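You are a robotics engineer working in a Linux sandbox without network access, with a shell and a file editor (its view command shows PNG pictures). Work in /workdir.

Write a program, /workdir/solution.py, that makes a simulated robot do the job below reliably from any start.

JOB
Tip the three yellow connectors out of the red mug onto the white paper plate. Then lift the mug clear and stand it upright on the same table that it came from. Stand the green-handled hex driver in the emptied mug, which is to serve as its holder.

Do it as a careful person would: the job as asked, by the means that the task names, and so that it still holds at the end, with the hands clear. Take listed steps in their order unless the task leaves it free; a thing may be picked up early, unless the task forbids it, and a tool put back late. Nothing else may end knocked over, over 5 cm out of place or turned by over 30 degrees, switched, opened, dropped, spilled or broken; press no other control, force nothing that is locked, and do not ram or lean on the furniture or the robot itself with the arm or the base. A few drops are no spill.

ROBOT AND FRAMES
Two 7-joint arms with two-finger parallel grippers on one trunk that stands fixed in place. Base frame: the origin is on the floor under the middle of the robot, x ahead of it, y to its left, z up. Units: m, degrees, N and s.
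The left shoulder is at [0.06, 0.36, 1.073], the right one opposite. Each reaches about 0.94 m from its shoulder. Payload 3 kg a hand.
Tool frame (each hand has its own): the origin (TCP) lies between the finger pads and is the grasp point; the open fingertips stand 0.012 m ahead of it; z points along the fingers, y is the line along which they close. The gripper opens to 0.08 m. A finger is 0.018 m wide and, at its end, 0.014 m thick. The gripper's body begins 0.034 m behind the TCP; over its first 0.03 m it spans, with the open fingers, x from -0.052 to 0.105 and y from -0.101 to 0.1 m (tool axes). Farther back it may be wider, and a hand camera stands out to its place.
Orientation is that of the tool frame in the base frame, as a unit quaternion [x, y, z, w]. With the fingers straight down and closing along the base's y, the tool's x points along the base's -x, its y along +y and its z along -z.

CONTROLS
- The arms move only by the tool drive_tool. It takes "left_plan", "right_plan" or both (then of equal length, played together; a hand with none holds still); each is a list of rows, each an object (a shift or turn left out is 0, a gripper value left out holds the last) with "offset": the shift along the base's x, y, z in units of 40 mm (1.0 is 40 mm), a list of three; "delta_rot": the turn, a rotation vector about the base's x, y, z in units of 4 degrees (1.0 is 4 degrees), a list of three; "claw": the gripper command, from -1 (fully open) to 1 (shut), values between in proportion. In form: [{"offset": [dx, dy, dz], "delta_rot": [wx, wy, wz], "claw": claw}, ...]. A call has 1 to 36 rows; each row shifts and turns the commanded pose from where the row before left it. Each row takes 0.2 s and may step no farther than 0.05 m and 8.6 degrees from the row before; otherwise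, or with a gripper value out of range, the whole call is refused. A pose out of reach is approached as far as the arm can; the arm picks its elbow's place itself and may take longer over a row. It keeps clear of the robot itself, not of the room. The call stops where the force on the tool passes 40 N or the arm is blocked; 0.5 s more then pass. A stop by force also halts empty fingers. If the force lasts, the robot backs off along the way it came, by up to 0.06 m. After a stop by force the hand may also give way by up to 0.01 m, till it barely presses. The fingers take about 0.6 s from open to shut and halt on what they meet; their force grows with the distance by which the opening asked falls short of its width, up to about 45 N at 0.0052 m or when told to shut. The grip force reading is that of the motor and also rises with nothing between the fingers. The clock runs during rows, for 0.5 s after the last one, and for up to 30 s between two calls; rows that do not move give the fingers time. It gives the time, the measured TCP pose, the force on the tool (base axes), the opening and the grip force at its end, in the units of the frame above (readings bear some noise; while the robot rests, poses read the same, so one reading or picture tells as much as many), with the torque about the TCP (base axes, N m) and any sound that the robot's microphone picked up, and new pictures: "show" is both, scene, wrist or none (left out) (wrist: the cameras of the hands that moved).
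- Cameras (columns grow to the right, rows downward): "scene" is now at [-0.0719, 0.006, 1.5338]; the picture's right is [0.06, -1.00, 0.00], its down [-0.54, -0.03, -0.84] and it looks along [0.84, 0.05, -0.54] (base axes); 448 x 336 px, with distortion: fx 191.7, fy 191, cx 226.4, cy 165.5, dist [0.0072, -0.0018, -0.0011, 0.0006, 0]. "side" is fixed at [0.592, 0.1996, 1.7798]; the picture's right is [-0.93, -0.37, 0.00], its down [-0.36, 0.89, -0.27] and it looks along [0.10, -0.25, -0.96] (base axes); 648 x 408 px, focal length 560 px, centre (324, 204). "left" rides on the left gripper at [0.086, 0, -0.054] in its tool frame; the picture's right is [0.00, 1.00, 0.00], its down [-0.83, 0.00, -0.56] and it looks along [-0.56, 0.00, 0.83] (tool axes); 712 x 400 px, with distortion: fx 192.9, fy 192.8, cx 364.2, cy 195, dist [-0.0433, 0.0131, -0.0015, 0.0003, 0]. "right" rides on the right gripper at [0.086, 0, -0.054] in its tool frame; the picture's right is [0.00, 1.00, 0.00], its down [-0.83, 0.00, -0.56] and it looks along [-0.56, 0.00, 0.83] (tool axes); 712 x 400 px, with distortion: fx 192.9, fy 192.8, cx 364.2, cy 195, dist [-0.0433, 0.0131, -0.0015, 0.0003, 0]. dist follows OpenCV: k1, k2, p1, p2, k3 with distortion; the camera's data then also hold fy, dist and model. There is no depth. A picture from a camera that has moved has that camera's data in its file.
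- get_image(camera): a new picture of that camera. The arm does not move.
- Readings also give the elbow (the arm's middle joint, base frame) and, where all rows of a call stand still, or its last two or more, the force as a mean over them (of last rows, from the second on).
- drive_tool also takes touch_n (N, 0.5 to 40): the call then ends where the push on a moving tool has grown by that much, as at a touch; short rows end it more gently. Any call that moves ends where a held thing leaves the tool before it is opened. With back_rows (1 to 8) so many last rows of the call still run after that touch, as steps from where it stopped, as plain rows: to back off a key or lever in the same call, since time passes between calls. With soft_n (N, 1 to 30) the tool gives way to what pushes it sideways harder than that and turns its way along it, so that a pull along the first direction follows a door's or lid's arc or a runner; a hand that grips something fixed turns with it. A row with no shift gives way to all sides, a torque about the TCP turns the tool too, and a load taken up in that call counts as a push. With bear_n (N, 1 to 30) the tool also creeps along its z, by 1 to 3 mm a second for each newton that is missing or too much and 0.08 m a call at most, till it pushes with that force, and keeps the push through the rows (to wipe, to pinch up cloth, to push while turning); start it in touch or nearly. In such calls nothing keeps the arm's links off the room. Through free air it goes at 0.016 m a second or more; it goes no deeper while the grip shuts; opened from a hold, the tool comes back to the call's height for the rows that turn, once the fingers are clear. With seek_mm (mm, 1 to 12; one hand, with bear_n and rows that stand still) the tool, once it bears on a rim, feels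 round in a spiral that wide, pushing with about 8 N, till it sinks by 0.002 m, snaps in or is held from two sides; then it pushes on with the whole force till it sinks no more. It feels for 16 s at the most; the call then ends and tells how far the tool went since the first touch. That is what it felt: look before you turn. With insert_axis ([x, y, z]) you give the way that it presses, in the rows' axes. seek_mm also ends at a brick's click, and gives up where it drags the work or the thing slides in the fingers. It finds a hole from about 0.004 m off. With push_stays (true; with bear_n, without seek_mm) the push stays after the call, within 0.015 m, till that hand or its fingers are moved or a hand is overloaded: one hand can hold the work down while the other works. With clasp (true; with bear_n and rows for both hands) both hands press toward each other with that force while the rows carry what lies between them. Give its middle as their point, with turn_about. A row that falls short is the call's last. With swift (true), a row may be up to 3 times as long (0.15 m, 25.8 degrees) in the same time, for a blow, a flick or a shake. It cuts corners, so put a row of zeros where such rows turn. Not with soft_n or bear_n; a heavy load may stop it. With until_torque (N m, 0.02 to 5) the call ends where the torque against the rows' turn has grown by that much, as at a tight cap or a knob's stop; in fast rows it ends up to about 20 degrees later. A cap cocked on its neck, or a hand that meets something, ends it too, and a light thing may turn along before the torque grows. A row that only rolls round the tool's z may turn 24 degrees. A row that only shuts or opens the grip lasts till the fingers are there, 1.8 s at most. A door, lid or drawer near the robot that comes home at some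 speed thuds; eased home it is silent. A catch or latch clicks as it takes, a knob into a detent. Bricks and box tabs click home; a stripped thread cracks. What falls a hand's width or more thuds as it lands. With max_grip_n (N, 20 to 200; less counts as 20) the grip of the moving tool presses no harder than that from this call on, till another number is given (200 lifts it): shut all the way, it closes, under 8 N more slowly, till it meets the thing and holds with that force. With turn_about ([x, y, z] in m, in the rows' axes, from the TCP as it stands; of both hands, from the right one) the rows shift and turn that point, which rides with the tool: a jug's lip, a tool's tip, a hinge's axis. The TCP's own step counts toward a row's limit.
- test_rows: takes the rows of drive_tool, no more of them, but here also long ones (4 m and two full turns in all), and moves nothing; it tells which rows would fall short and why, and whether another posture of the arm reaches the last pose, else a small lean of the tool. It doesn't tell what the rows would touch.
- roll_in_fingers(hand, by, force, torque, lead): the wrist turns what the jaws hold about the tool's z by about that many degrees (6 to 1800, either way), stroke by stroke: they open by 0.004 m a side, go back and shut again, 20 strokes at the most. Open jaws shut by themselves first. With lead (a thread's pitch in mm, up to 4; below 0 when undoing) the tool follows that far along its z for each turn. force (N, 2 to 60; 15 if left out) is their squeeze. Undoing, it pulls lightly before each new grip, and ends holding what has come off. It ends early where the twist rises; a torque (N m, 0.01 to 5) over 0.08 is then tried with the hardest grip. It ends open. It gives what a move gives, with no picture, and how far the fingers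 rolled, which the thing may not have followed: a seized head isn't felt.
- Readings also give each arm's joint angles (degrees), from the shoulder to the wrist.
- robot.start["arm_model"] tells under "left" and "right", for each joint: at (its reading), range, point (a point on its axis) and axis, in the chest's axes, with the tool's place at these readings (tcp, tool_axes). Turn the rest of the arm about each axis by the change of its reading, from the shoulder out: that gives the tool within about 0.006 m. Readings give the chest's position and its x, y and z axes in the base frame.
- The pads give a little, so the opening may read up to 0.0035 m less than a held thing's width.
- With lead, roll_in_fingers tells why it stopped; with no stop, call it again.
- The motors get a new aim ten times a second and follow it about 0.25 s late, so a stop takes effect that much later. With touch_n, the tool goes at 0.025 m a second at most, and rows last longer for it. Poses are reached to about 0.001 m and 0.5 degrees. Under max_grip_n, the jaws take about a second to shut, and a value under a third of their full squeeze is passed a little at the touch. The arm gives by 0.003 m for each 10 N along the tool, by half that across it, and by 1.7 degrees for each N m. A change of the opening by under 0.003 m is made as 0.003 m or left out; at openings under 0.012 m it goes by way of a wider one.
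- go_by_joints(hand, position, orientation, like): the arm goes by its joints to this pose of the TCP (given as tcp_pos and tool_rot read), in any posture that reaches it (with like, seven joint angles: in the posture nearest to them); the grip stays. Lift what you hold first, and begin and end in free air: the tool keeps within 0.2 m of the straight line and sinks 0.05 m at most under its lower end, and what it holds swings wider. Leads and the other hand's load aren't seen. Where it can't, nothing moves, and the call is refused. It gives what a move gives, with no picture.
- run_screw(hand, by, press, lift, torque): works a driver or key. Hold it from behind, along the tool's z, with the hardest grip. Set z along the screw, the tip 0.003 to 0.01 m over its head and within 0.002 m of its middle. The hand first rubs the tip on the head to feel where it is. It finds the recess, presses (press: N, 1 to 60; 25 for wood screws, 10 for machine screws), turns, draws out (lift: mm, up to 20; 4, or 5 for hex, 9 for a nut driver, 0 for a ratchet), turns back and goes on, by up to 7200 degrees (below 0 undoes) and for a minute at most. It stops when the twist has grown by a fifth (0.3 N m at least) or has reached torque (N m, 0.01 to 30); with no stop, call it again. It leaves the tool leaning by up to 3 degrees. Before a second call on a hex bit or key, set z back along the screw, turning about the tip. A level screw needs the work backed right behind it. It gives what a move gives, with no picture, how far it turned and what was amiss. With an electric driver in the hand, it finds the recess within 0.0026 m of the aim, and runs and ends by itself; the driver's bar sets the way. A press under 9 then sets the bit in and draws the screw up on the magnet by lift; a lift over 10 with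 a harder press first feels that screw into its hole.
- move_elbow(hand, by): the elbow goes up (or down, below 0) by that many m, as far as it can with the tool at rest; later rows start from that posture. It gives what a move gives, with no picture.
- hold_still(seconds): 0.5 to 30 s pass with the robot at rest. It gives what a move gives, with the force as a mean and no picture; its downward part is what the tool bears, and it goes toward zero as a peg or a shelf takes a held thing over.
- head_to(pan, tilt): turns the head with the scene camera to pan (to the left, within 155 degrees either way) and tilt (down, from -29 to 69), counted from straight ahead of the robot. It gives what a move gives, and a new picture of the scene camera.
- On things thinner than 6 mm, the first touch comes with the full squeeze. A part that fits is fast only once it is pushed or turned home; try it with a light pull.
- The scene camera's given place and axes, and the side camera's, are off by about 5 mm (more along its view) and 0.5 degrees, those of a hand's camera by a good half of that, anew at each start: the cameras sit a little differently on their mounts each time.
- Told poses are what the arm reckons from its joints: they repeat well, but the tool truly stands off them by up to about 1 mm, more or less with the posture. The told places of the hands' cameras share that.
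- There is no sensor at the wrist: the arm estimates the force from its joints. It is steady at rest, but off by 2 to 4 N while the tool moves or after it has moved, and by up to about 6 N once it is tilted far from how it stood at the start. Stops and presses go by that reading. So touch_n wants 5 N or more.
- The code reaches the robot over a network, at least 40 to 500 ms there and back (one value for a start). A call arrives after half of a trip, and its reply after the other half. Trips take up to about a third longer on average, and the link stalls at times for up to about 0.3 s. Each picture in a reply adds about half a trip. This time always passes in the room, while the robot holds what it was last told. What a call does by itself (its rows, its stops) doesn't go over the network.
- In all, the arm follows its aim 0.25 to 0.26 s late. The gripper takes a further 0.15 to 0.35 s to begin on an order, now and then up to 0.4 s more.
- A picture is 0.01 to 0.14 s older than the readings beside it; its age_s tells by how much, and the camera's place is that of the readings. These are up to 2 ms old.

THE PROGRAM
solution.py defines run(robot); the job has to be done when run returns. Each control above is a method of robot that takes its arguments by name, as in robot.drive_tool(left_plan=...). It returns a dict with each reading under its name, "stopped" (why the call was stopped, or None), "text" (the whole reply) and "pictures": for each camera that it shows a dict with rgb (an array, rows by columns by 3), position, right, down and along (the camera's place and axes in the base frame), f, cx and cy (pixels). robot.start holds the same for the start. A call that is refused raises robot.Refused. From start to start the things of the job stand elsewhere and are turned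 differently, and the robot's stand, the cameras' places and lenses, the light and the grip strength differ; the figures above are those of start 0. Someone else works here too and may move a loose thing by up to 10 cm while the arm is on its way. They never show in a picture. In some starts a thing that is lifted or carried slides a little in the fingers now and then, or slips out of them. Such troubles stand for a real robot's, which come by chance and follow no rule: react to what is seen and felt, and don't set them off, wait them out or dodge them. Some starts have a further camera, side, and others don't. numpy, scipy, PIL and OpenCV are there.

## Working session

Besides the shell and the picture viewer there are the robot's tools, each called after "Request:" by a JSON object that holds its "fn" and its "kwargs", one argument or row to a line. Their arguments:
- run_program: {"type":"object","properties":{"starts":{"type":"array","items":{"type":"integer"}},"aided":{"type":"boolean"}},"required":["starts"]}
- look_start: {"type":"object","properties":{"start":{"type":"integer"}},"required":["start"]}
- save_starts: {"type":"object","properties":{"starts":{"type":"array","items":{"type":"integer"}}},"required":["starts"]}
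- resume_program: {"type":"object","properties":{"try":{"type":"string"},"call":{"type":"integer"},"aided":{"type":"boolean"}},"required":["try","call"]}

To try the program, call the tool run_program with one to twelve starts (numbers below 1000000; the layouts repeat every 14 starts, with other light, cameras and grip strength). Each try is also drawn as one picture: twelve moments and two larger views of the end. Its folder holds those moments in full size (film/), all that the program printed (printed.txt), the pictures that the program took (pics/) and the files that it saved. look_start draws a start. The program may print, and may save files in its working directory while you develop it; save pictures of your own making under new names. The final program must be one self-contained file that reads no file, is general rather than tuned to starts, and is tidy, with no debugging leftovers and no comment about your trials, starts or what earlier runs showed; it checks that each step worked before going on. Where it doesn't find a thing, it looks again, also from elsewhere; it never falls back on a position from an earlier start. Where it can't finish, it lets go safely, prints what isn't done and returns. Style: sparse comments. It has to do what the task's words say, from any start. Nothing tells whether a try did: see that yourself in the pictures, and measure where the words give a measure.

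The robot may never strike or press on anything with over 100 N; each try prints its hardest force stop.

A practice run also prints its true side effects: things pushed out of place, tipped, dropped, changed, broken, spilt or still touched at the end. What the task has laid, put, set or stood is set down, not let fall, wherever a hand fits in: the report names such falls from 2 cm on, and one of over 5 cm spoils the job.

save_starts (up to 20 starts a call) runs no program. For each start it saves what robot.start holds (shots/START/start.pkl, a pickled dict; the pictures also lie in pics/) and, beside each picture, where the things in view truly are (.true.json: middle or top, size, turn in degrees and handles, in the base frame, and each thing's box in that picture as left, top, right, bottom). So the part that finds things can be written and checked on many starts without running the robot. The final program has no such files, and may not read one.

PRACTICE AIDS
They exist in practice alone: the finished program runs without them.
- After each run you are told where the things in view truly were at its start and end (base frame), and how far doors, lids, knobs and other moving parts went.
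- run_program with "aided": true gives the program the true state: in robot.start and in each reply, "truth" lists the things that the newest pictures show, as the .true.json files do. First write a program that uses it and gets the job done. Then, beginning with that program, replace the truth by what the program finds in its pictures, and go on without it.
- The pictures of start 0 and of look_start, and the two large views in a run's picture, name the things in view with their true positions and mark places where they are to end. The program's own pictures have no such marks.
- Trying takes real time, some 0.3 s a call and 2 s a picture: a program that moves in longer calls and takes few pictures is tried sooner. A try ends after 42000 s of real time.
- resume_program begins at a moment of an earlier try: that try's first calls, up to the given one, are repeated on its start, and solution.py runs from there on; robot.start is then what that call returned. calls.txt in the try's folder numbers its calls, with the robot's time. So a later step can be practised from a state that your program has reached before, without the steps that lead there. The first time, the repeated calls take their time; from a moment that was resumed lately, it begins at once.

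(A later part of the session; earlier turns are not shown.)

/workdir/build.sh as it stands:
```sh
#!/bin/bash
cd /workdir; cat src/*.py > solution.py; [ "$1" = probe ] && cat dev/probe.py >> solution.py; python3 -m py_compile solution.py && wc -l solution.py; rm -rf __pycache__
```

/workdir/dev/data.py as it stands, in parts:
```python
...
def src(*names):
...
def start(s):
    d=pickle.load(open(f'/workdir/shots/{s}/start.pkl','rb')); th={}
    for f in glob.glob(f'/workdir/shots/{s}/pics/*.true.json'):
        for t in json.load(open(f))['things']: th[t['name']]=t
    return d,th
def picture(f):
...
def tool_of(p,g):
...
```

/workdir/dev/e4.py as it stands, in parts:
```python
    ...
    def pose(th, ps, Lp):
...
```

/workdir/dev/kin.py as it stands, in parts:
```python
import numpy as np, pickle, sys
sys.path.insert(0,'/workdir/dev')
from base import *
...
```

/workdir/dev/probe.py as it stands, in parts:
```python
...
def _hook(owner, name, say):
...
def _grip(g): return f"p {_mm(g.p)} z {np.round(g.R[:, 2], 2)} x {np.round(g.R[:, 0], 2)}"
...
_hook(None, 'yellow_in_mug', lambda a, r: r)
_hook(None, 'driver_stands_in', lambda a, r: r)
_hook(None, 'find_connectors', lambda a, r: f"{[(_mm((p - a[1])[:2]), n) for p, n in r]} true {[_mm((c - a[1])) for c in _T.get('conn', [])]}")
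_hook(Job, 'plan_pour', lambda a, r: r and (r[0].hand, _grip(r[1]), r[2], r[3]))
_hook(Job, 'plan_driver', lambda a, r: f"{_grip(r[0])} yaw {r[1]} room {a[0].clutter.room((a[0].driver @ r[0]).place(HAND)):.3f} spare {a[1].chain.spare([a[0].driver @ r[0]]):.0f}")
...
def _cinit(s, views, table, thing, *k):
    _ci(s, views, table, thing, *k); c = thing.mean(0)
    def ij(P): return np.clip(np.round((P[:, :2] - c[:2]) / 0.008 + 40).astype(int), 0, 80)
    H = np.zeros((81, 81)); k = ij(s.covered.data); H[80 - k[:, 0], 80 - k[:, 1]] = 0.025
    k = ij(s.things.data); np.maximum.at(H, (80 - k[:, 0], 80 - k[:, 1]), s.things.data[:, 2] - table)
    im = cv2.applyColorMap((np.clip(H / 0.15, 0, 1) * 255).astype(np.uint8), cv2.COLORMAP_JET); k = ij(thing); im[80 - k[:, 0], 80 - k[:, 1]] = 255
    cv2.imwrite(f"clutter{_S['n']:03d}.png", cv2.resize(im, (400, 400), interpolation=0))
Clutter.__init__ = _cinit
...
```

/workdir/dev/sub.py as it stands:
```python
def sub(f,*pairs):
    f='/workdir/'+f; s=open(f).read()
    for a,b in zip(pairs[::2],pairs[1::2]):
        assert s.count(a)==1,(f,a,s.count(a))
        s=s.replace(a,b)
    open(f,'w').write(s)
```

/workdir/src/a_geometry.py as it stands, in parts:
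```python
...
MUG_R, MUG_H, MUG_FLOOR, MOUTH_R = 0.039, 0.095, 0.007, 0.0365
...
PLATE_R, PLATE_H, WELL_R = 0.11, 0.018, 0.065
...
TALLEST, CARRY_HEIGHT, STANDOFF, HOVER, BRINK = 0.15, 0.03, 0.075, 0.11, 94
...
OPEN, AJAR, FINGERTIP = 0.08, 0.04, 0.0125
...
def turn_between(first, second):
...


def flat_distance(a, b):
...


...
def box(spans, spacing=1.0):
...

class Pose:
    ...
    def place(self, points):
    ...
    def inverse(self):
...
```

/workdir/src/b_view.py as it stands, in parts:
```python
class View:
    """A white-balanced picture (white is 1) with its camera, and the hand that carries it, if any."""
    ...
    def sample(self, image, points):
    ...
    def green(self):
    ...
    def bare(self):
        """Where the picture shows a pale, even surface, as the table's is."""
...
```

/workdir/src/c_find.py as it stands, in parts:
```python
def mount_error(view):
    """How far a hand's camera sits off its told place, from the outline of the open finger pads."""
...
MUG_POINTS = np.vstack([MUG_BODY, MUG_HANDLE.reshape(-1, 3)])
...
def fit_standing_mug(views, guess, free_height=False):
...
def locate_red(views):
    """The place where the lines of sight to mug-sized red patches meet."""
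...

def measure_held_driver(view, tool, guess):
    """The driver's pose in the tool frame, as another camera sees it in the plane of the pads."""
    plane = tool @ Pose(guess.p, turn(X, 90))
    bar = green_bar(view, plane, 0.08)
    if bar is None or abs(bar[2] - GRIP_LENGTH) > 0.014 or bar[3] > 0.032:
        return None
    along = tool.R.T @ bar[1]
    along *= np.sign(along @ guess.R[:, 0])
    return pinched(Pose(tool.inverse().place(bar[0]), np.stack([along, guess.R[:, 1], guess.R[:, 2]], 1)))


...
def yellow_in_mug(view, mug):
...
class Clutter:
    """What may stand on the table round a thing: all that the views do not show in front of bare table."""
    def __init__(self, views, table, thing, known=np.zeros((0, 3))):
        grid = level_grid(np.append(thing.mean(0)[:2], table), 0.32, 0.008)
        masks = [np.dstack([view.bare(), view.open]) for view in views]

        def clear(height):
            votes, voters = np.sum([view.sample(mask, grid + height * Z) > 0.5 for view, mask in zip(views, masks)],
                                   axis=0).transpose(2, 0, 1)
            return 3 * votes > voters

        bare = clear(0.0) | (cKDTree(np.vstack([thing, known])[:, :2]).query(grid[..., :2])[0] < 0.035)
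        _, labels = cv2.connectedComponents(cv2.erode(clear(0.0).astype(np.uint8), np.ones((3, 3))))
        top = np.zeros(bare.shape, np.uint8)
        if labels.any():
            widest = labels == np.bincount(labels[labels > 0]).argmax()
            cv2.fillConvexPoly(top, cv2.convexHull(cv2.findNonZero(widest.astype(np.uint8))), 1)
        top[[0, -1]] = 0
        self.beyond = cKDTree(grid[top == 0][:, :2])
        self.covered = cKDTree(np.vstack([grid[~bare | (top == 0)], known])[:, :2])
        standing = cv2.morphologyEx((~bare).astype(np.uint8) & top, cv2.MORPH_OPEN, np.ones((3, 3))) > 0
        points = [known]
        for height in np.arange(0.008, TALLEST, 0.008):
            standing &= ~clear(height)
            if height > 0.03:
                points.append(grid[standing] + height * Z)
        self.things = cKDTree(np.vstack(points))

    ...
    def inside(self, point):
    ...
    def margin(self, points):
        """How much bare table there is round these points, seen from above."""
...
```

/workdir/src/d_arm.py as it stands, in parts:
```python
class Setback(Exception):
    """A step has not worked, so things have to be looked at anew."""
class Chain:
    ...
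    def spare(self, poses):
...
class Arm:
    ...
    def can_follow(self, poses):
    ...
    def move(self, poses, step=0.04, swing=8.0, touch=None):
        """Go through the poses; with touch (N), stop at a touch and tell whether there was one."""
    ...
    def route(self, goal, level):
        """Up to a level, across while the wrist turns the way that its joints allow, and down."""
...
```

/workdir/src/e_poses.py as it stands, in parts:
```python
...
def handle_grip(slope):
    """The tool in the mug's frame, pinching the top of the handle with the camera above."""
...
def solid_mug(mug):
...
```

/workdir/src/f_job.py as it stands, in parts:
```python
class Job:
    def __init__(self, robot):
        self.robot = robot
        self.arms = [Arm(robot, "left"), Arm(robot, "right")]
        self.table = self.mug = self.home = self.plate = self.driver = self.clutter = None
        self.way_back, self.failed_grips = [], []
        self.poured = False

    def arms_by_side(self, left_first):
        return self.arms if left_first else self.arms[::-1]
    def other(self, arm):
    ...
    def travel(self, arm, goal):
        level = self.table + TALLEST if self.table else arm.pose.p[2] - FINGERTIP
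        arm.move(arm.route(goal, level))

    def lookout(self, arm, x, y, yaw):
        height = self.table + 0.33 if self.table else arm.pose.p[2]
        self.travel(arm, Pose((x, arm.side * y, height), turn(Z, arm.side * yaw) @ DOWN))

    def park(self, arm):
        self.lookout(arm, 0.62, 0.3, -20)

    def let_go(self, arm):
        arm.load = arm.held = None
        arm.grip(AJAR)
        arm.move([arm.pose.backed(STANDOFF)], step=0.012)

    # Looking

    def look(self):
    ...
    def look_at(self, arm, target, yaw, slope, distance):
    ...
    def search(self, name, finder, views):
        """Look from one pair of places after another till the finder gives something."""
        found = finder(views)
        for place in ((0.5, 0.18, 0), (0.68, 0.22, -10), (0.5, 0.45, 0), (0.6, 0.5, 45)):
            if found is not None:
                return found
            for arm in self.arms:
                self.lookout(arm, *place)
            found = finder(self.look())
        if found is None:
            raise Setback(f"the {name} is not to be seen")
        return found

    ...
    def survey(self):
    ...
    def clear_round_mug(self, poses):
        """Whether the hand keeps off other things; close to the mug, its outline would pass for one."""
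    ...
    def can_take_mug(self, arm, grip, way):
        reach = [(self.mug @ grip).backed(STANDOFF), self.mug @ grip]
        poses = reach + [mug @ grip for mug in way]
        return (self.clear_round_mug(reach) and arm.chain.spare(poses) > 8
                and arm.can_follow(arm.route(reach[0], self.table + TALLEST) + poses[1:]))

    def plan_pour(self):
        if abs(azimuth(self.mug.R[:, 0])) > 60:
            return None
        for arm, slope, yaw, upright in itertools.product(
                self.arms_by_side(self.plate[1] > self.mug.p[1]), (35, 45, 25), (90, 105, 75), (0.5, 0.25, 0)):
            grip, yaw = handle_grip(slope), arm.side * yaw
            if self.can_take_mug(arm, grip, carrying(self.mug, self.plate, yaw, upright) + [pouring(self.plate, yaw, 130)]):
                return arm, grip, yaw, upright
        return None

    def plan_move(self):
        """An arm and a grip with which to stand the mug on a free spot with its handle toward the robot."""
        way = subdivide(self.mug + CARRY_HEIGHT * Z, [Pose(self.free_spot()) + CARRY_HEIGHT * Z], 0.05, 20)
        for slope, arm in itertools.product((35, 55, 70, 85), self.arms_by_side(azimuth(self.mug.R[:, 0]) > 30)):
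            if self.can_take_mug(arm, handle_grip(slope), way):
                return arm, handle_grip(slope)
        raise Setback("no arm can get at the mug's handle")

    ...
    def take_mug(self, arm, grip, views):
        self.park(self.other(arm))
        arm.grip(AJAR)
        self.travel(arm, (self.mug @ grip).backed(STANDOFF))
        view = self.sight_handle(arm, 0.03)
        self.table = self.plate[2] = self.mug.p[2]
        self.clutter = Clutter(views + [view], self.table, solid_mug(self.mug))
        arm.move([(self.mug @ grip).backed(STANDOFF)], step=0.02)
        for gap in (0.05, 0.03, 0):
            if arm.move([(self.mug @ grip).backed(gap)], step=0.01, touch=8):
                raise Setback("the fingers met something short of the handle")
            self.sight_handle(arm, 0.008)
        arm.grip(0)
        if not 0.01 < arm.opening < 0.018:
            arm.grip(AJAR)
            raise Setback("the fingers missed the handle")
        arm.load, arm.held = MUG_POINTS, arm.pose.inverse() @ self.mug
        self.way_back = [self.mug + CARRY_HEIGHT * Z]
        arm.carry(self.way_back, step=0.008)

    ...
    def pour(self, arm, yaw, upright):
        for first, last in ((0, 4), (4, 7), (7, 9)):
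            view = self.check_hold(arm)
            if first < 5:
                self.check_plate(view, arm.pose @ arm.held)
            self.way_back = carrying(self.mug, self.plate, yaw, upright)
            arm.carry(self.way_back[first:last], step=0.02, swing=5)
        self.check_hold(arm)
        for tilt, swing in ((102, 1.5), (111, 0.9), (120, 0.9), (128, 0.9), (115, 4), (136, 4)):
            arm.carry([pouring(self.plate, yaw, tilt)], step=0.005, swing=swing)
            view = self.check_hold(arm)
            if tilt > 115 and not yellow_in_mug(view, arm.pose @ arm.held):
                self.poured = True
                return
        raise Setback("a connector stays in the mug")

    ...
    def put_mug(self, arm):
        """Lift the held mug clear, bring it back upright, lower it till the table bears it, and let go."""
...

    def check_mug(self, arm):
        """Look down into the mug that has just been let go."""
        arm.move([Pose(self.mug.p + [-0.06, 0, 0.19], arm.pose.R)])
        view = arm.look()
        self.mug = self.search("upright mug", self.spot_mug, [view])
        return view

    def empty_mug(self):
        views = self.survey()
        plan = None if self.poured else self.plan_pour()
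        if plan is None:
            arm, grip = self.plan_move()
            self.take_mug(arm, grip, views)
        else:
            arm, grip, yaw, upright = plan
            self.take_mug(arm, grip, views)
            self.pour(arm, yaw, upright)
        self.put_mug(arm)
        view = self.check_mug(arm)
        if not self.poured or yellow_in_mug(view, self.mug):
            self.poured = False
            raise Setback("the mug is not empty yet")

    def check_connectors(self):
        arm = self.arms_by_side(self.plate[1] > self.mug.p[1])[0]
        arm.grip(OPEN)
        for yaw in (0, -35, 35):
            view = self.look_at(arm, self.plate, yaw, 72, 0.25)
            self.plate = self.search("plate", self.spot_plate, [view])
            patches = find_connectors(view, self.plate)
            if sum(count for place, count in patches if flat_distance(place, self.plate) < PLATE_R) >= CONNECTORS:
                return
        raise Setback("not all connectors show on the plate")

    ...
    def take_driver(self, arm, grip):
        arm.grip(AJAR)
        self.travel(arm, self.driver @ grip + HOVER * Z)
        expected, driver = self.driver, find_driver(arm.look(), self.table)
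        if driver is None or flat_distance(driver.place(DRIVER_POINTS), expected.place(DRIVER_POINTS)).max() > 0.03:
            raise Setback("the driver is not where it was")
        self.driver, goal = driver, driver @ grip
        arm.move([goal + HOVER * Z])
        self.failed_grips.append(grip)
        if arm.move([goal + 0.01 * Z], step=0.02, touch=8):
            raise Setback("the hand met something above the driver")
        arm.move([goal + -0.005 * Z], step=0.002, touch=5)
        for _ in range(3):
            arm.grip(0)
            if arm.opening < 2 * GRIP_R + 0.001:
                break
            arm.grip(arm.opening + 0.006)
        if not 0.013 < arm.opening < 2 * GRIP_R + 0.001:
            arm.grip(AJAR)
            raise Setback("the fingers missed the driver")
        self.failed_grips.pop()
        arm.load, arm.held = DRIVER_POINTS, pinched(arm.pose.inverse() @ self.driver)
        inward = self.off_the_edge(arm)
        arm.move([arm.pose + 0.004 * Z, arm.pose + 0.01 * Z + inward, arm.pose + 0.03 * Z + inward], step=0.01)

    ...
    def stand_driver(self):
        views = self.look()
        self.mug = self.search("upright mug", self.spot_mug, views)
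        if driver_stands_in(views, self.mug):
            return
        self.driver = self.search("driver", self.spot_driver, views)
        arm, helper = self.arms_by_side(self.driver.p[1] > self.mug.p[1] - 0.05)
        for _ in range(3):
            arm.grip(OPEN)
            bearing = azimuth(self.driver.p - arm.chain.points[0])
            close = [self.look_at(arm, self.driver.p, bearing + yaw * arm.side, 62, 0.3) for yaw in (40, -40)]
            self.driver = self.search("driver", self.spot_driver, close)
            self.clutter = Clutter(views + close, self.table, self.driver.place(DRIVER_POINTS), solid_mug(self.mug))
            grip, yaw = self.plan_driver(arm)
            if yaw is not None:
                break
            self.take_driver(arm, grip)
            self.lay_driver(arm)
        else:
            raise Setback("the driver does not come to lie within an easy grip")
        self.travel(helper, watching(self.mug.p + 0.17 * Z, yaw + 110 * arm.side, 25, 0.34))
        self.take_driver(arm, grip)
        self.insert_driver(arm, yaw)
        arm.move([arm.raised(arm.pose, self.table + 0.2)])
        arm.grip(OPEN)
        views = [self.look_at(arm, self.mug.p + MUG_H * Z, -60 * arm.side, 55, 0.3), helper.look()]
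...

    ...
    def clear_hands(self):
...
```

```bash
cd /workdir/dev; cat > /tmp/ed2.py <<'EOF'
import sys; sys.path.insert(0,'/workdir/dev')
from sub import sub
sub('src/c_find.py',
'''        _, labels = cv2.connectedComponents(cv2.erode(clear(0.0).astype(np.uint8), np.ones((3, 3))))
        top = np.zeros(bare.shape, np.uint8)
        if labels.any():
            widest = labels == np.bincount(labels[labels > 0]).argmax()
            cv2.fillConvexPoly(top, cv2.convexHull(cv2.findNonZero(widest.astype(np.uint8))), 1)
''','''        wide = cv2.erode(cv2.morphologyEx(bare.astype(np.uint8), cv2.MORPH_OPEN, np.ones((5, 5))), np.ones((2, 2)))
        top = cv2.fillConvexPoly(np.zeros_like(wide), cv2.convexHull(cv2.findNonZero(wide)), 1)
''')
EOF
python3 /tmp/ed2.py; cat > t5.py <<'EOF'
from data import *
import cv2,os,re
g=src('a','b','c','d','e'); globals().update(g)
def cmap(s,c,table,thing):
    def ij(P): return np.clip(np.round((P[:, :2] - c[:2]) / 0.008 + 40).astype(int), 0, 80)
    H = np.zeros((81, 81)); k = ij(s.covered.data); H[80 - k[:, 0], 80 - k[:, 1]] = 0.025
    k = ij(s.things.data); np.maximum.at(H, (80 - k[:, 0], 80 - k[:, 1]), s.things.data[:, 2] - table)
    im = cv2.applyColorMap((np.clip(H / 0.15, 0, 1) * 255).astype(np.uint8), cv2.COLORMAP_JET)
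    k = ij(s.beyond.data); im[80 - k[:, 0], 80 - k[:, 1]] = 60
    k = ij(thing); im[80 - k[:, 0], 80 - k[:, 1]] = 255
    return cv2.resize(im,(200,200),interpolation=0)
if __name__=='__main__':
  ims=[]
  dirs=[f'/workdir/shots/{s}' for s in range(0,28)]+sorted(glob.glob('/workdir/runs/01[12]_*'))
  for d in dirs:
    vs=[]
    for h in ('left','right'):
        p=picture(glob.glob(f'{d}/pics/*0_{h}.png')[0] if 'shots' in d else f'{d}/pics/000_{h}.png'); t=tool_of(p,g); v=View(p,t); vs.append(View(p,t,0.08,mount_error(v)))
    red=locate_red(vs); mug,ov=fit_standing_mug(vs,Pose(np.append(red[:2],0.74)))
    th=solid_mug(mug); C=Clutter(vs,0.74,th)
    im=cmap(C,th.mean(0),0.74,th); cv2.putText(im,f"{d.split('/')[-1][-3:]} {C.inside(mug.p):.3f} {C.margin(mug.p):.3f}",(2,195),0,0.45,(255,255,255)); ims.append(im)
  while len(ims)%8: ims.append(ims[0]*0)
  cv2.imwrite('/workdir/view/a.png',np.vstack([np.hstack(ims[i:i+8]) for i in range(0,len(ims),8)]))
EOF
time python3 t5.py
```

```text
real	0m31.222s
user	0m30.433s
sys	0m0.419s
```

View /workdir/view/a.png

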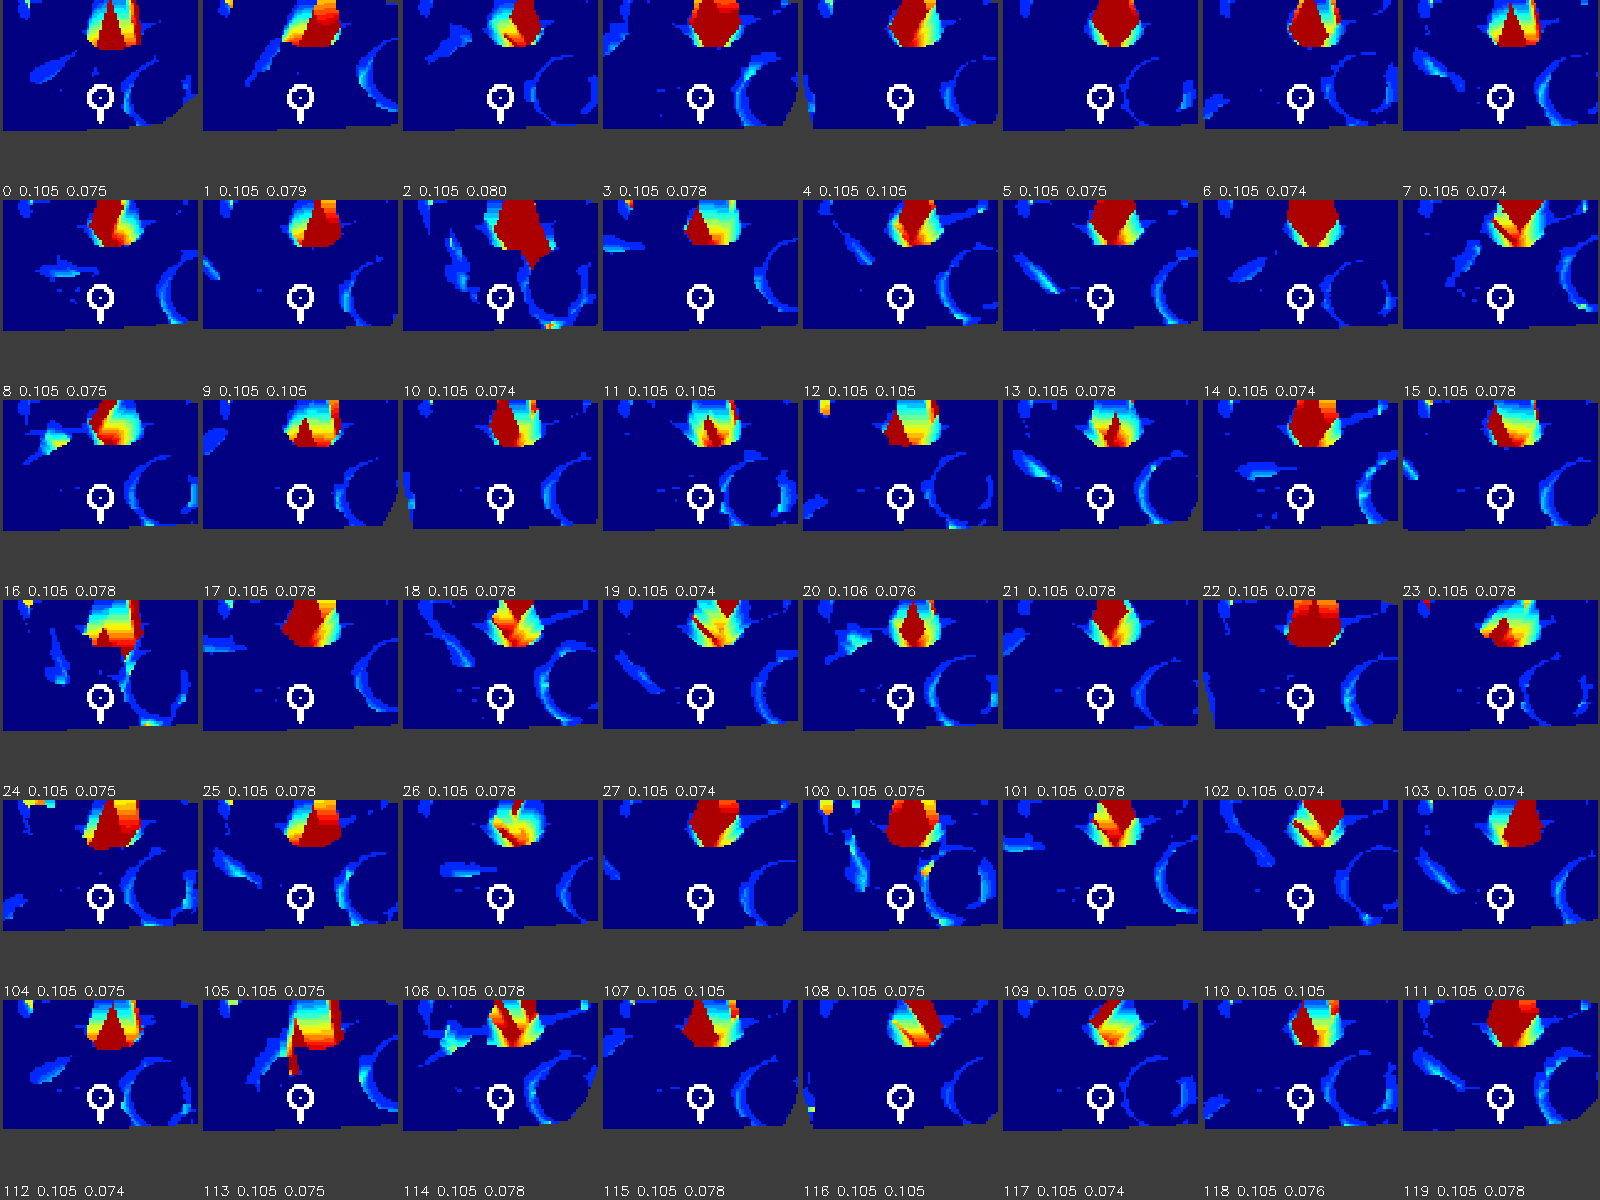

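```bash
cd /workdir; for s in 109 114 115; do echo == $s; grep -n -A40 'check_connectors done' runs/012_start$s/log.txt | grep -v fit_standing | cut -c1-170 | head -24; done; grep -h "take_mug\|let_go" runs/012_start11[0-9]/log.txt | cut -c1-120 | head -5
```

```text
== 109
45:76s c51 check_connectors done 
47-76s c53 spot_mug [657, 18, 739] yaw 3 tilt 0 | err [-1, -2, 0] true yaw -179.0 tilt 0 
48-76s c53 driver_stands_in False 
49-76s c53 spot_driver [835, 306, 748] yaw -100 tilt -0 | err [-2, -7, 0] true yaw -100.0 tilt 0 
50-85s c58 spot_driver [835, 309, 748] yaw -99 tilt -0 | err [-1, -5, 0] true yaw -100.0 tilt 0 
51-85s c59 plan_driver p [-13, 0, 5] z [ 0.17  0.03 -0.98] x [-0.97 -0.17 -0.17] yaw -90 room 0.035 spare 25 (1.6)
52-100s c65   STOP stopped in row 6 (left hand): the force on the tool changed by as much as was asked; the commanded p
53-100s c65 take_driver SETBACK the hand met something above the driver
54-100s c65 stand_driver SETBACK the hand met something above the driver
55-111s c71 clear_hands done 
57-111s c73 spot_mug [656, 17, 739] yaw 1 tilt 0 | err [-2, -2, 0] true yaw -179.0 tilt 0 
58-111s c73 driver_stands_in False 
59-111s c73 spot_driver [791, 257, 748] yaw -98 tilt -0 | err [-2, -4, 0] true yaw -99.0 tilt 0 
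60-119s c78 spot_driver [791, 257, 748] yaw -99 tilt -0 | err [-2, -3, 0] true yaw -99.0 tilt 0 
61-119s c79 plan_driver p [-11, 0, 5] z [-0.17  0.   -0.98] x [-0.98  0.    0.17] yaw -90 room 0.032 spare 39 (1.4)
62-136s c86   STOP stopped in row 8 (left hand): the force on the tool changed by as much as was asked; the commanded p
63-138s c87 off_the_edge [0, 0, 0] 
64-139s c88 take_driver w 0.0165 [791, 255, 777] yaw -99 tilt 0 | err [-1, -5, -1] true yaw -99.0 tilt 0 
65-146s c90 measure_held_driver tip in tool [-127, 0, -13] [656, -6, 1005] yaw 88 tilt 80 | err [0, -1, -1] true yaw 89.0 tilt 78 
67-146s c90 spot_mug [659, 20, 739] yaw 3 tilt 0 | err [1, 0, 0] true yaw -179.0 tilt 0 
68-148s c92 measure_held_driver tip in tool [-127, 0, -19] [659, -4, 965] yaw 90 tilt 75 | err [0, 1, -2] true yaw 91.0 tilt 76 
70-148s c92 spot_mug [659, 20, 739] yaw 3 tilt 0 | err [1, 0, 0] true yaw -179.0 tilt 0 
71-151s c94 measure_held_driver tip in tool [-126, 0, -19] [659, -3, 904] yaw 89 tilt 73 | err [0, 2, -1] true yaw 89.0 tilt 73 
72-155s c96   STOP stopped in row 4 (left hand): the force on the tool changed by as much as was asked; the commanded p
== 114
61:105s c74 check_connectors done 
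63-105s c76 spot_mug [661, 18, 739] yaw -1 tilt 0 | err [-1, 0, 0] true yaw -178.0 tilt 0 
64-105s c76 driver_stands_in False 
65-105s c76 spot_driver [838, 163, 748] yaw 125 tilt -0 | err [1, -1, 0] true yaw 125.0 tilt 0 
66-113s c81 spot_driver [836, 166, 748] yaw 127 tilt -0 | err [-2, 2, 0] true yaw 125.0 tilt 0 
67-113s c82 plan_driver p [-11, 0, 5] z [-0.16 -0.06 -0.98] x [-0.93 -0.34  0.17] yaw -90 room 0.028 spare 7 (1.8)
68-132s c89   STOP stopped in row 8 (left hand): the force on the tool changed by as much as was asked; the commanded p
69-134s c91 take_driver SETBACK the fingers missed the driver
70-134s c91 stand_driver SETBACK the fingers missed the driver
71-149s c97 clear_hands done 
73-149s c99 spot_mug [661, 18, 739] yaw 3 tilt 0 | err [-1, -1, 0] true yaw -178.0 tilt 0 
74-149s c99 driver_stands_in False 
75-149s c99 spot_driver [751, 148, 748] yaw 126 tilt -0 | err [-2, 3, 0] true yaw 127.0 tilt 0 
76-156s c104 spot_driver [752, 146, 748] yaw 125 tilt -0 | err [-1, 1, 0] true yaw 127.0 tilt 0 
77-156s c105 plan_driver p [-11, 0, 5] z [-0.16  0.06 -0.98] x [-0.93  0.34  0.17] yaw -90 room 0.031 spare 8 (1.6)
78-176s c112   STOP stopped in row 8 (left hand): the force on the tool changed by as much as was asked; the commanded p
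79-178s c113 off_the_edge [0, 0, 0] 
80-179s c114 take_driver w 0.0164 [756, 148, 777] yaw 107 tilt 0 | err [-1, 3, -1] true yaw 106.0 tilt 0 
81-183s c116 measure_held_driver tip in tool [-129, 0, -12] [661, -8, 1001] yaw 90 tilt 80 | err [0, 0, -2] true yaw 89.0 tilt 79 
83-183s c116 spot_mug [662, 18, 739] yaw 4 tilt 0 | err [0, -1, 0] true yaw -178.0 tilt 0 
84-184s c118 measure_held_driver tip in tool [-130, 0, -11] [661, -7, 966] yaw 90 tilt 78 | err [-1, 0, -2] true yaw 89.0 tilt 77 
86-184s c118 spot_mug [662, 18, 739] yaw 3 tilt 0 | err [0, -1, 0] true yaw -178.0 tilt 0 
87-188s c120 measure_held_driver tip in tool [-128, 0, -13] [663, -5, 905] yaw 91 tilt 73 | err [0, 0, -2] true yaw 91.0 tilt 73 
88-192s c122   STOP stopped in row 7 (left hand): the force on the tool changed by as much as was asked; the commanded p
== 115
45:75s c51 check_connectors done 
47-75s c53 spot_mug [657, 72, 737] yaw -4 tilt 0 | err [-1, 2, -2] true yaw 179.0 tilt 0 
48-75s c53 driver_stands_in False 
49-75s c53 spot_driver [826, 362, 746] yaw 130 tilt -0 | err [-8, -1, -2] true yaw 129.0 tilt 0 
50-84s c58 spot_driver [830, 366, 746] yaw 130 tilt -0 | err [-5, 2, -2] true yaw 129.0 tilt 0 
51-84s c59 plan_driver p [-11, 0, 5] z [-0.17  0.03 -0.98] x [-0.97  0.17  0.17] yaw -90 room 0.037 spare 8 (2.0)
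52-103s c66   STOP stopped in row 7 (left hand): the force on the tool changed by as much as was asked; the commanded p
53-106s c68 take_driver SETBACK the fingers missed the driver
54-106s c68 stand_driver SETBACK the fingers missed the driver
55-119s c74 clear_hands done 
57-119s c76 spot_mug [655, 69, 737] yaw 0 tilt 0 | err [-3, -2, -2] true yaw 179.0 tilt 0 
58-119s c76 driver_stands_in False 
59-119s c76 spot_driver [754, 418, 746] yaw 128 tilt -0 | err [-5, 1, -2] true yaw 129.0 tilt 0 
60-127s c81 spot_driver [755, 419, 746] yaw 129 tilt -0 | err [-4, 2, -2] true yaw 129.0 tilt 0 
61-127s c82 plan_driver p [-14, 0, 6] z [ 0.34  0.   -0.94] x [ 0.94 -0.    0.34] yaw -90 room 0.060 spare 38 (1.5)
62-144s c89   STOP stopped in row 8 (left hand): the force on the tool changed by as much as was asked; the commanded p
63-146s c90 off_the_edge [0, 0, 0] 
64-147s c91 take_driver w 0.0165 [756, 418, 775] yaw 130 tilt 0 | err [-2, 1, -3] true yaw 129.0 tilt 0 
65-151s c93 measure_held_driver tip in tool [126, 0, 50] [654, 47, 999] yaw 89 tilt 77 | err [0, 1, -3] true yaw 87.0 tilt 78 
67-151s c93 spot_mug [657, 69, 737] yaw 1 tilt 0 | err [-1, -2, -2] true yaw 179.0 tilt 0 
68-153s c95 measure_held_driver tip in tool [125, 0, 54] [656, 43, 963] yaw 91 tilt 80 | err [-1, -2, -3] true yaw 89.0 tilt 79 
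70-153s c95 spot_mug [657, 69, 737] yaw 0 tilt 0 | err [-1, -2, -2] true yaw 179.0 tilt 0 
71-156s c97 measure_held_driver tip in tool [124, 0, 55] [657, 45, 902] yaw 89 tilt 74 | err [-1, -1, -4] true yaw 88.0 tilt 73 
72-161s c99   STOP stopped in row 10 (left hand): the force on the tool changed by as much as was asked; the commanded 
20s c16 take_mug table 0.7411 w 0.0138 
58s c42 let_go z 0.8152 [('mug', [0.643, -0.032, 0.787], 0), ('hex driver', [0.837, 0.125, 0.748], 0)] 
116s c78 let_go z 0.8699 [('mug', [0.645, -0.031, 0.787], 0), ('hex driver', [0.663, -0.045, 0.82], 57)] 
21s c16 take_mug table 0.7377 w 0.0139 
59s c42 let_go z 0.8178 [('mug', [0.639, 0.018, 0.787], 0), ('hex driver', [0.742, 0.219, 0.748], 0)] 
```

```bash
cd /workdir; sed -n 8,50p runs/012_start114/log.txt | cut -c1-190; for s in 109 110 111 113 115 116 117 118 119; do grep fit_held runs/012_start$s/log.txt | sed 's/.*tcp in mug \(\[[^]]*\]\).*/\1/' | tr '\n' ' ' | cut -c1-230; echo; done
```

```text
0s c2 spot_mug [661, 20, 739] yaw 1 tilt 0 | err [0, -1, -1] true yaw 180.0 tilt 0 
0s c2 find_plate [677, -208, 739] err [1, 1] score 0.77 
0s c2 spot_driver [835, 165, 747] yaw 125 tilt -0 | err [-3, 2, -1] true yaw 125.0 tilt 0 
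0s c3 plan_pour ('right', 'p [-65, 0, 71] z [ 0.82  0.   -0.57] x [0.57 0.   0.82]', -90, 0.5) 
11s c7 fit_standing_mug ov 0.84 [660, 21, 737] 0 
14s c10 fit_standing_mug ov 0.84 [659, 20, 740] 0 
16s c12 fit_standing_mug ov 0.82 [659, 20, 740] 0 
18s c14 fit_standing_mug ov 0.77 [659, 20, 741] 0 
21s c16 take_mug table 0.7370 w 0.0138 
21s c17 fit_held_mug ov 0.76 tcp in mug [-65, 1, 75] [662, 18, 769] yaw 1 tilt 2 | err [-1, -1, -1] true yaw -180.0 tilt 1 
21s c17 find_plate [677, -208, 737] err [1, 1] score 0.80 
23s c18   STOP stopped in row 7 (right hand): the held thing left the tool; the commanded pose is now the measured 
23s c18 pour SETBACK it slipped out of the fingers
23s c18 empty_mug SETBACK it slipped out of the fingers
33s c23 clear_hands done 
33s c25 fit_standing_mug ov 0.84 [656, 4, 741] -7 
33s c25 spot_mug [656, 4, 741] yaw -7 tilt 0 | err [-1, -1, 1] true yaw 172.0 tilt 0 
33s c25 find_plate [675, -208, 741] err [-1, 1] score 0.63 
33s c25 spot_driver [833, 166, 749] yaw 126 tilt -0 | err [-5, 2, 1] true yaw 125.0 tilt 0 
33s c26 plan_pour ('right', 'p [-65, 0, 71] z [ 0.82  0.   -0.57] x [0.57 0.   0.82]', -90, 0.5) 
42s c30 fit_standing_mug ov 0.86 [655, 5, 739] -7 
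45s c33 fit_standing_mug ov 0.84 [654, 6, 740] -7 
46s c35 fit_standing_mug ov 0.83 [654, 6, 741] -7 
48s c37 fit_standing_mug ov 0.77 [655, 5, 741] -7 
52s c39 take_mug table 0.7393 w 0.0138 
52s c40 fit_held_mug ov 0.78 tcp in mug [-66, -2, 75] [657, 4, 769] yaw -9 tilt 2 | err [-1, 0, -1] true yaw 172.0 tilt 1 
52s c40 find_plate [677, -204, 739] err [1, 5] score 0.75 
55s c42 fit_held_mug ov 0.78 tcp in mug [-66, -2, 74] [663, -50, 768] yaw -38 tilt 2 | err [-1, 0, 0] true yaw 143.0 tilt 4 
55s c42 find_plate [677, -204, 739] err [1, 5] score 0.73 
59s c44 fit_held_mug ov 0.75 tcp in mug [-67, -1, 75] [662, -75, 793] yaw -68 tilt 46 | err [0, -1, -1] true yaw 113.0 tilt 50 
62s c46 fit_held_mug ov 0.82 tcp in mug [-65, -1, 73] [679, -68, 818] yaw 95 tilt 96 | err [0, 0, 1] true yaw -93.0 tilt 98 
64s c48 fit_held_mug ov 0.79 tcp in mug [-66, -2, 72] [677, -74, 827] yaw 89 tilt 102 | err [1, -1, 0] true yaw -95.0 tilt 104 
68s c50 fit_held_mug ov 0.75 tcp in mug [-66, -2, 73] [675, -85, 839] yaw 92 tilt 111 | err [1, -1, 0] true yaw -91.0 tilt 113 
71s c52 fit_held_mug ov 0.73 tcp in mug [-66, -3, 72] [676, -98, 850] yaw 91 tilt 120 | err [0, -1, 0] true yaw -92.0 tilt 122 
71s c52 yellow_in_mug False 
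71s c52 pour done (1.8)
74s c55 fit_held_mug ov 0.81 tcp in mug [-66, -1, 74] [676, -67, 829] yaw 73 tilt 94 | err [0, -1, 0] true yaw -109.0 tilt 96 
77s c57 fit_held_mug ov 0.77 tcp in mug [-71, 0, 77] [664, -78, 802] yaw -68 tilt 46 | err [0, 0, 0] true yaw 111.0 tilt 49 
80s c59 fit_held_mug ov 0.82 tcp in mug [-72, -2, 76] [664, -63, 779] yaw -50 tilt 6 | err [0, 1, 0] true yaw 131.0 tilt 7 
80s c59 spot_driver [838, 166, 748] yaw 126 tilt -0 | err [1, 3, 0] true yaw 125.0 tilt 0 
80s c59 free_spot [0, 0, 0] 
84s c61 fit_held_mug ov 0.81 tcp in mug [-72, -3, 76] [660, 19, 774] yaw -1 tilt 0 | err [-1, 1, 0] true yaw -179.0 tilt 1 
88s c63   STOP stopped in row 9 (right hand): the force on the tool changed by as much as was asked; the commanded 
[-67, -2, 75] [-66, -1, 74] [-67, -1, 74] [-66, -2, 73] [-66, -2, 72] [-66, -3, 71] [-67, -3, 72] [-66, -1, 73] [-67, -1, 75] [-65, -2, 75] [-66, -2, 74] 

[-66, 1, 74] [-66, 1, 74] [-66, 1, 73] [-67, -1, 75] [-67, -1, 76] [-67, -2, 74] [-67, -1, 74] [-67, -1, 76] [-66, 0, 74] [-66, 0, 74] [-66, 0, 74] 

[-66, 1, 73] [-67, 2, 74] [-68, 2, 75] [-67, -1, 72] [-67, -1, 73] [-67, -1, 73] [-67, -3, 72] [-66, -1, 74] [-67, -3, 75] [-67, -2, 75] [-66, -2, 74] 

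[-65, -2, 73] [-65, -2, 73] [-66, -1, 71] [-66, 0, 70] [-67, 2, 71] [-67, 2, 69] [-66, 2, 69] [-66, 3, 69] [-66, 3, 69] [-66, 2, 72] [-67, 1, 72] [-66, -1, 71] [-66, -1, 72] 

[-65, 2, 73] [-66, 2, 73] [-67, 2, 74] [-66, 2, 71] [-66, 2, 71] [-66, 3, 70] [-66, 3, 71] [-66, 2, 70] [-66, 3, 74] [-66, 2, 73] [-66, 2, 73] 

[-66, -2, 73] [-65, -2, 74] [-67, -1, 74] [-67, 0, 73] [-66, 2, 72] [-66, 3, 72] [-66, 4, 73] [-66, 1, 73] [-66, 2, 74] [-66, 2, 73] [-66, 1, 74] 

[-66, -2, 72] [-67, -1, 73] [-67, 0, 73] [-67, 0, 72] [-67, -1, 71] [-67, -2, 72] [-66, -7, 70] [-67, -1, 72] [-67, -1, 72] [-67, -1, 73] [-66, -2, 72] 

[-65, 1, 74] [-65, 1, 73] [-67, 0, 73] [-65, 0, 71] [-65, 1, 71] [-66, 2, 72] [-65, 2, 72] [-66, 1, 72] [-69, 1, 76] [-69, 2, 75] [-69, 2, 75] 

[-65, -2, 73] [-65, -2, 73] [-66, -1, 73] [-66, -1, 71] [-66, -2, 72] [-65, -2, 72] [-65, -3, 72] [-66, -1, 73] [-67, -1, 74] [-65, -1, 74] [-65, -2, 73] 
```

```bash
cd /workdir/dev; cat > /tmp/ed3.py <<'EOF'
import sys; sys.path.insert(0,'/workdir/dev')
from sub import sub
sub('src/c_find.py',
'''        wide = cv2.erode(cv2.morphologyEx(bare.astype(np.uint8), cv2.MORPH_OPEN, np.ones((5, 5))), np.ones((2, 2)))
        top = cv2.fillConvexPoly(np.zeros_like(wide), cv2.convexHull(cv2.findNonZero(wide)), 1)
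''','''        wide = cv2.morphologyEx(clear(0.0).astype(np.uint8), cv2.MORPH_OPEN, np.ones((5, 5)))
        wide[len(wide) // 2, len(wide) // 2] = 1
        top = cv2.fillConvexPoly(np.zeros_like(wide), cv2.convexHull(cv2.findNonZero(wide)), 1)
''',
'''def measure_held_driver(''','''def driver_lies_at(view, driver):
    spine = driver.place(box([(-0.035, 0.035), (-0.003, 0.003), (0, 0)], 0.003))
    shown = view.sample(view.open, spine) > 0.99
    return view.sample(view.green(), spine)[shown].sum() >= 0.4 * shown.sum()


def measure_held_driver(''')
sub('src/f_job.py',
'''        self.poured = False

    def arms''','''        self.lifted = False

    def arms''',
'''        level = self.table + TALLEST if self.table else arm.pose.p[2] - FINGERTIP
        arm.move(arm.route(goal, level))
''','''        level = self.table + TALLEST if self.table else arm.pose.p[2] - FINGERTIP
        if np.linalg.norm(goal.p - arm.pose.p) > 0.01 or np.linalg.norm(turn_between(goal, arm.pose)) > 3:
            arm.move(arm.route(goal, level))
''',
'''    def lookout(self, arm, x, y, yaw):
''','''    def park(self, arm, x=0.62, y=0.3, yaw=-20):
''',
'''    def park(self, arm):
        self.lookout(arm, 0.62, 0.3, -20)
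''','''    def park_both(self, *place):
        inner, outer = sorted(self.arms, key=lambda arm: arm.side * arm.pose.p[1])
        try:
            self.park(inner, *place)
        finally:
            self.park(outer, *place)
''',
'''        for place in ((0.5, 0.18, 0), (0.68, 0.22, -10), (0.5, 0.45, 0), (0.6, 0.5, 45)):''',
'''        for place in ((0.5, 0.3, 0), (0.5, 0.18, 0), (0.7, 0.22, -10), (0.5, 0.45, 0), (0.6, 0.5, 45)):''',
'''            for arm in self.arms:
                self.lookout(arm, *place)
''','''            self.park_both(*place)
''',
'''        return (self.clear_round_mug(reach) and arm.chain.spare(poses) > 8
                and arm.can_follow(arm.route(reach[0], self.table + TALLEST) + poses[1:]))
''','''        if not self.clear_round_mug(reach) or arm.chain.spare(poses) < 8:
            return False
        self.park(self.other(arm))
        return arm.can_follow(arm.route(reach[0], self.table + TALLEST) + poses[1:])
''',
'''                return arm, grip, yaw, upright
''','''                return arm, grip, (yaw, upright)
''',
'''                return arm, handle_grip(slope)
''','''                return arm, handle_grip(slope), None
''',
'''        self.park(self.other(arm))
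        arm.grip(AJAR)
''','''        arm.grip(AJAR)
''',
'''        arm.load, arm.held = MUG_POINTS, arm.pose.inverse() @ self.mug
''','''        arm.load, arm.held, self.lifted = MUG_POINTS, arm.pose.inverse() @ self.mug, True
''',
'''                self.poured = True
''','',
'''    def check_mug(self, arm):
        """Look down into the mug that has just been let go."""
        arm.move([Pose(self.mug.p + [-0.06, 0, 0.19], arm.pose.R)])
        view = arm.look()
        self.mug = self.search("upright mug", self.spot_mug, [view])
        return view

    def empty_mug(self):
        views = self.survey()
        plan = None if self.poured else self.plan_pour()
        if plan is None:
            arm, grip = self.plan_move()
            self.take_mug(arm, grip, views)
        else:
            arm, grip, yaw, upright = plan
            self.take_mug(arm, grip, views)
            self.pour(arm, yaw, upright)
        self.put_mug(arm)
        view = self.check_mug(arm)
        if not self.poured or yellow_in_mug(view, self.mug):
            self.poured = False
            raise Setback("the mug is not empty yet")
''','''    def mug_is_empty(self):
        arm = self.arms_by_side(self.plate[1] > self.mug.p[1])[0]
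        self.park(self.other(arm))
        return not yellow_in_mug(self.look_at(arm, self.mug.p, 0, 88, 0.27), self.mug)

    def empty_mug(self):
        for _ in range(4):
            views = self.survey()
            empty = self.lifted and self.mug_is_empty()
            if empty and flat_distance(self.mug.p, self.plate) > PLATE_R + MUG_R:
                return
            arm, grip, tipping = (not empty and self.plan_pour()) or self.plan_move()
            self.take_mug(arm, grip, views)
            if tipping:
                self.pour(arm, *tipping)
            self.put_mug(arm)
            self.clear_hands()
        raise Setback("the mug does not come empty")
''',
'''        arm.grip(OPEN)
        for yaw in (0, -35, 35):''','''        for yaw in (0, -35, 35):''',
'''        if arm.move([goal + 0.01 * Z], step=0.02, touch=8):
            raise Setback("the hand met something above the driver")
''','''        for height in (0.065, 0.03, 0.012):
            if arm.move([goal + height * Z], step=0.02, touch=8):
                raise Setback("the hand met something above the driver")
            if not driver_lies_at(arm.look(), driver):
                raise Setback("the driver is not where it was")
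''',
'''        self.failed_grips.append(grip)
''','',
'''            arm.grip(AJAR)
            raise Setback("the fingers missed the driver")
        self.failed_grips.pop()
''','''            self.failed_grips.append(grip)
            arm.grip(AJAR)
            raise Setback("the fingers missed the driver")
''',
'''                raise Setback("the hand met something above the driver")
''','''                self.failed_grips.append(grip)
                raise Setback("the hand met something above the driver")
''',
'''        for arm in self.arms:
            self.park(arm)
            arm.grip(OPEN)
''','''        self.park_both()
        for arm in self.arms:
            if arm.opening < OPEN - 0.002:
                arm.grip(OPEN)
''',
'''        arm, helper = self.arms_by_side(self.driver.p[1] > self.mug.p[1] - 0.05)
''','''        arm, helper = self.arms_by_side(self.driver.p[1] > self.mug.p[1] - 0.05)
        self.park(helper)
''')
sub('dev/probe.py',"_hook(None, 'driver_stands_in', lambda a, r: r)","_hook(None, 'driver_stands_in', lambda a, r: r)\n_hook(None, 'driver_lies_at', lambda a, r: r)",
"(r[0].hand, _grip(r[1]), r[2], r[3])","(r[0].hand, _grip(r[1]), r[2])",
"""    cv2.imwrite(f"clutter""","""    k = ij(s.beyond.data); im[80 - k[:, 0], 80 - k[:, 1]] = 60
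    cv2.imwrite(f"clutter""")
EOF
python3 /tmp/ed3.py; cd ..; ./build.sh probe
```

```text
1154 solution.py
```

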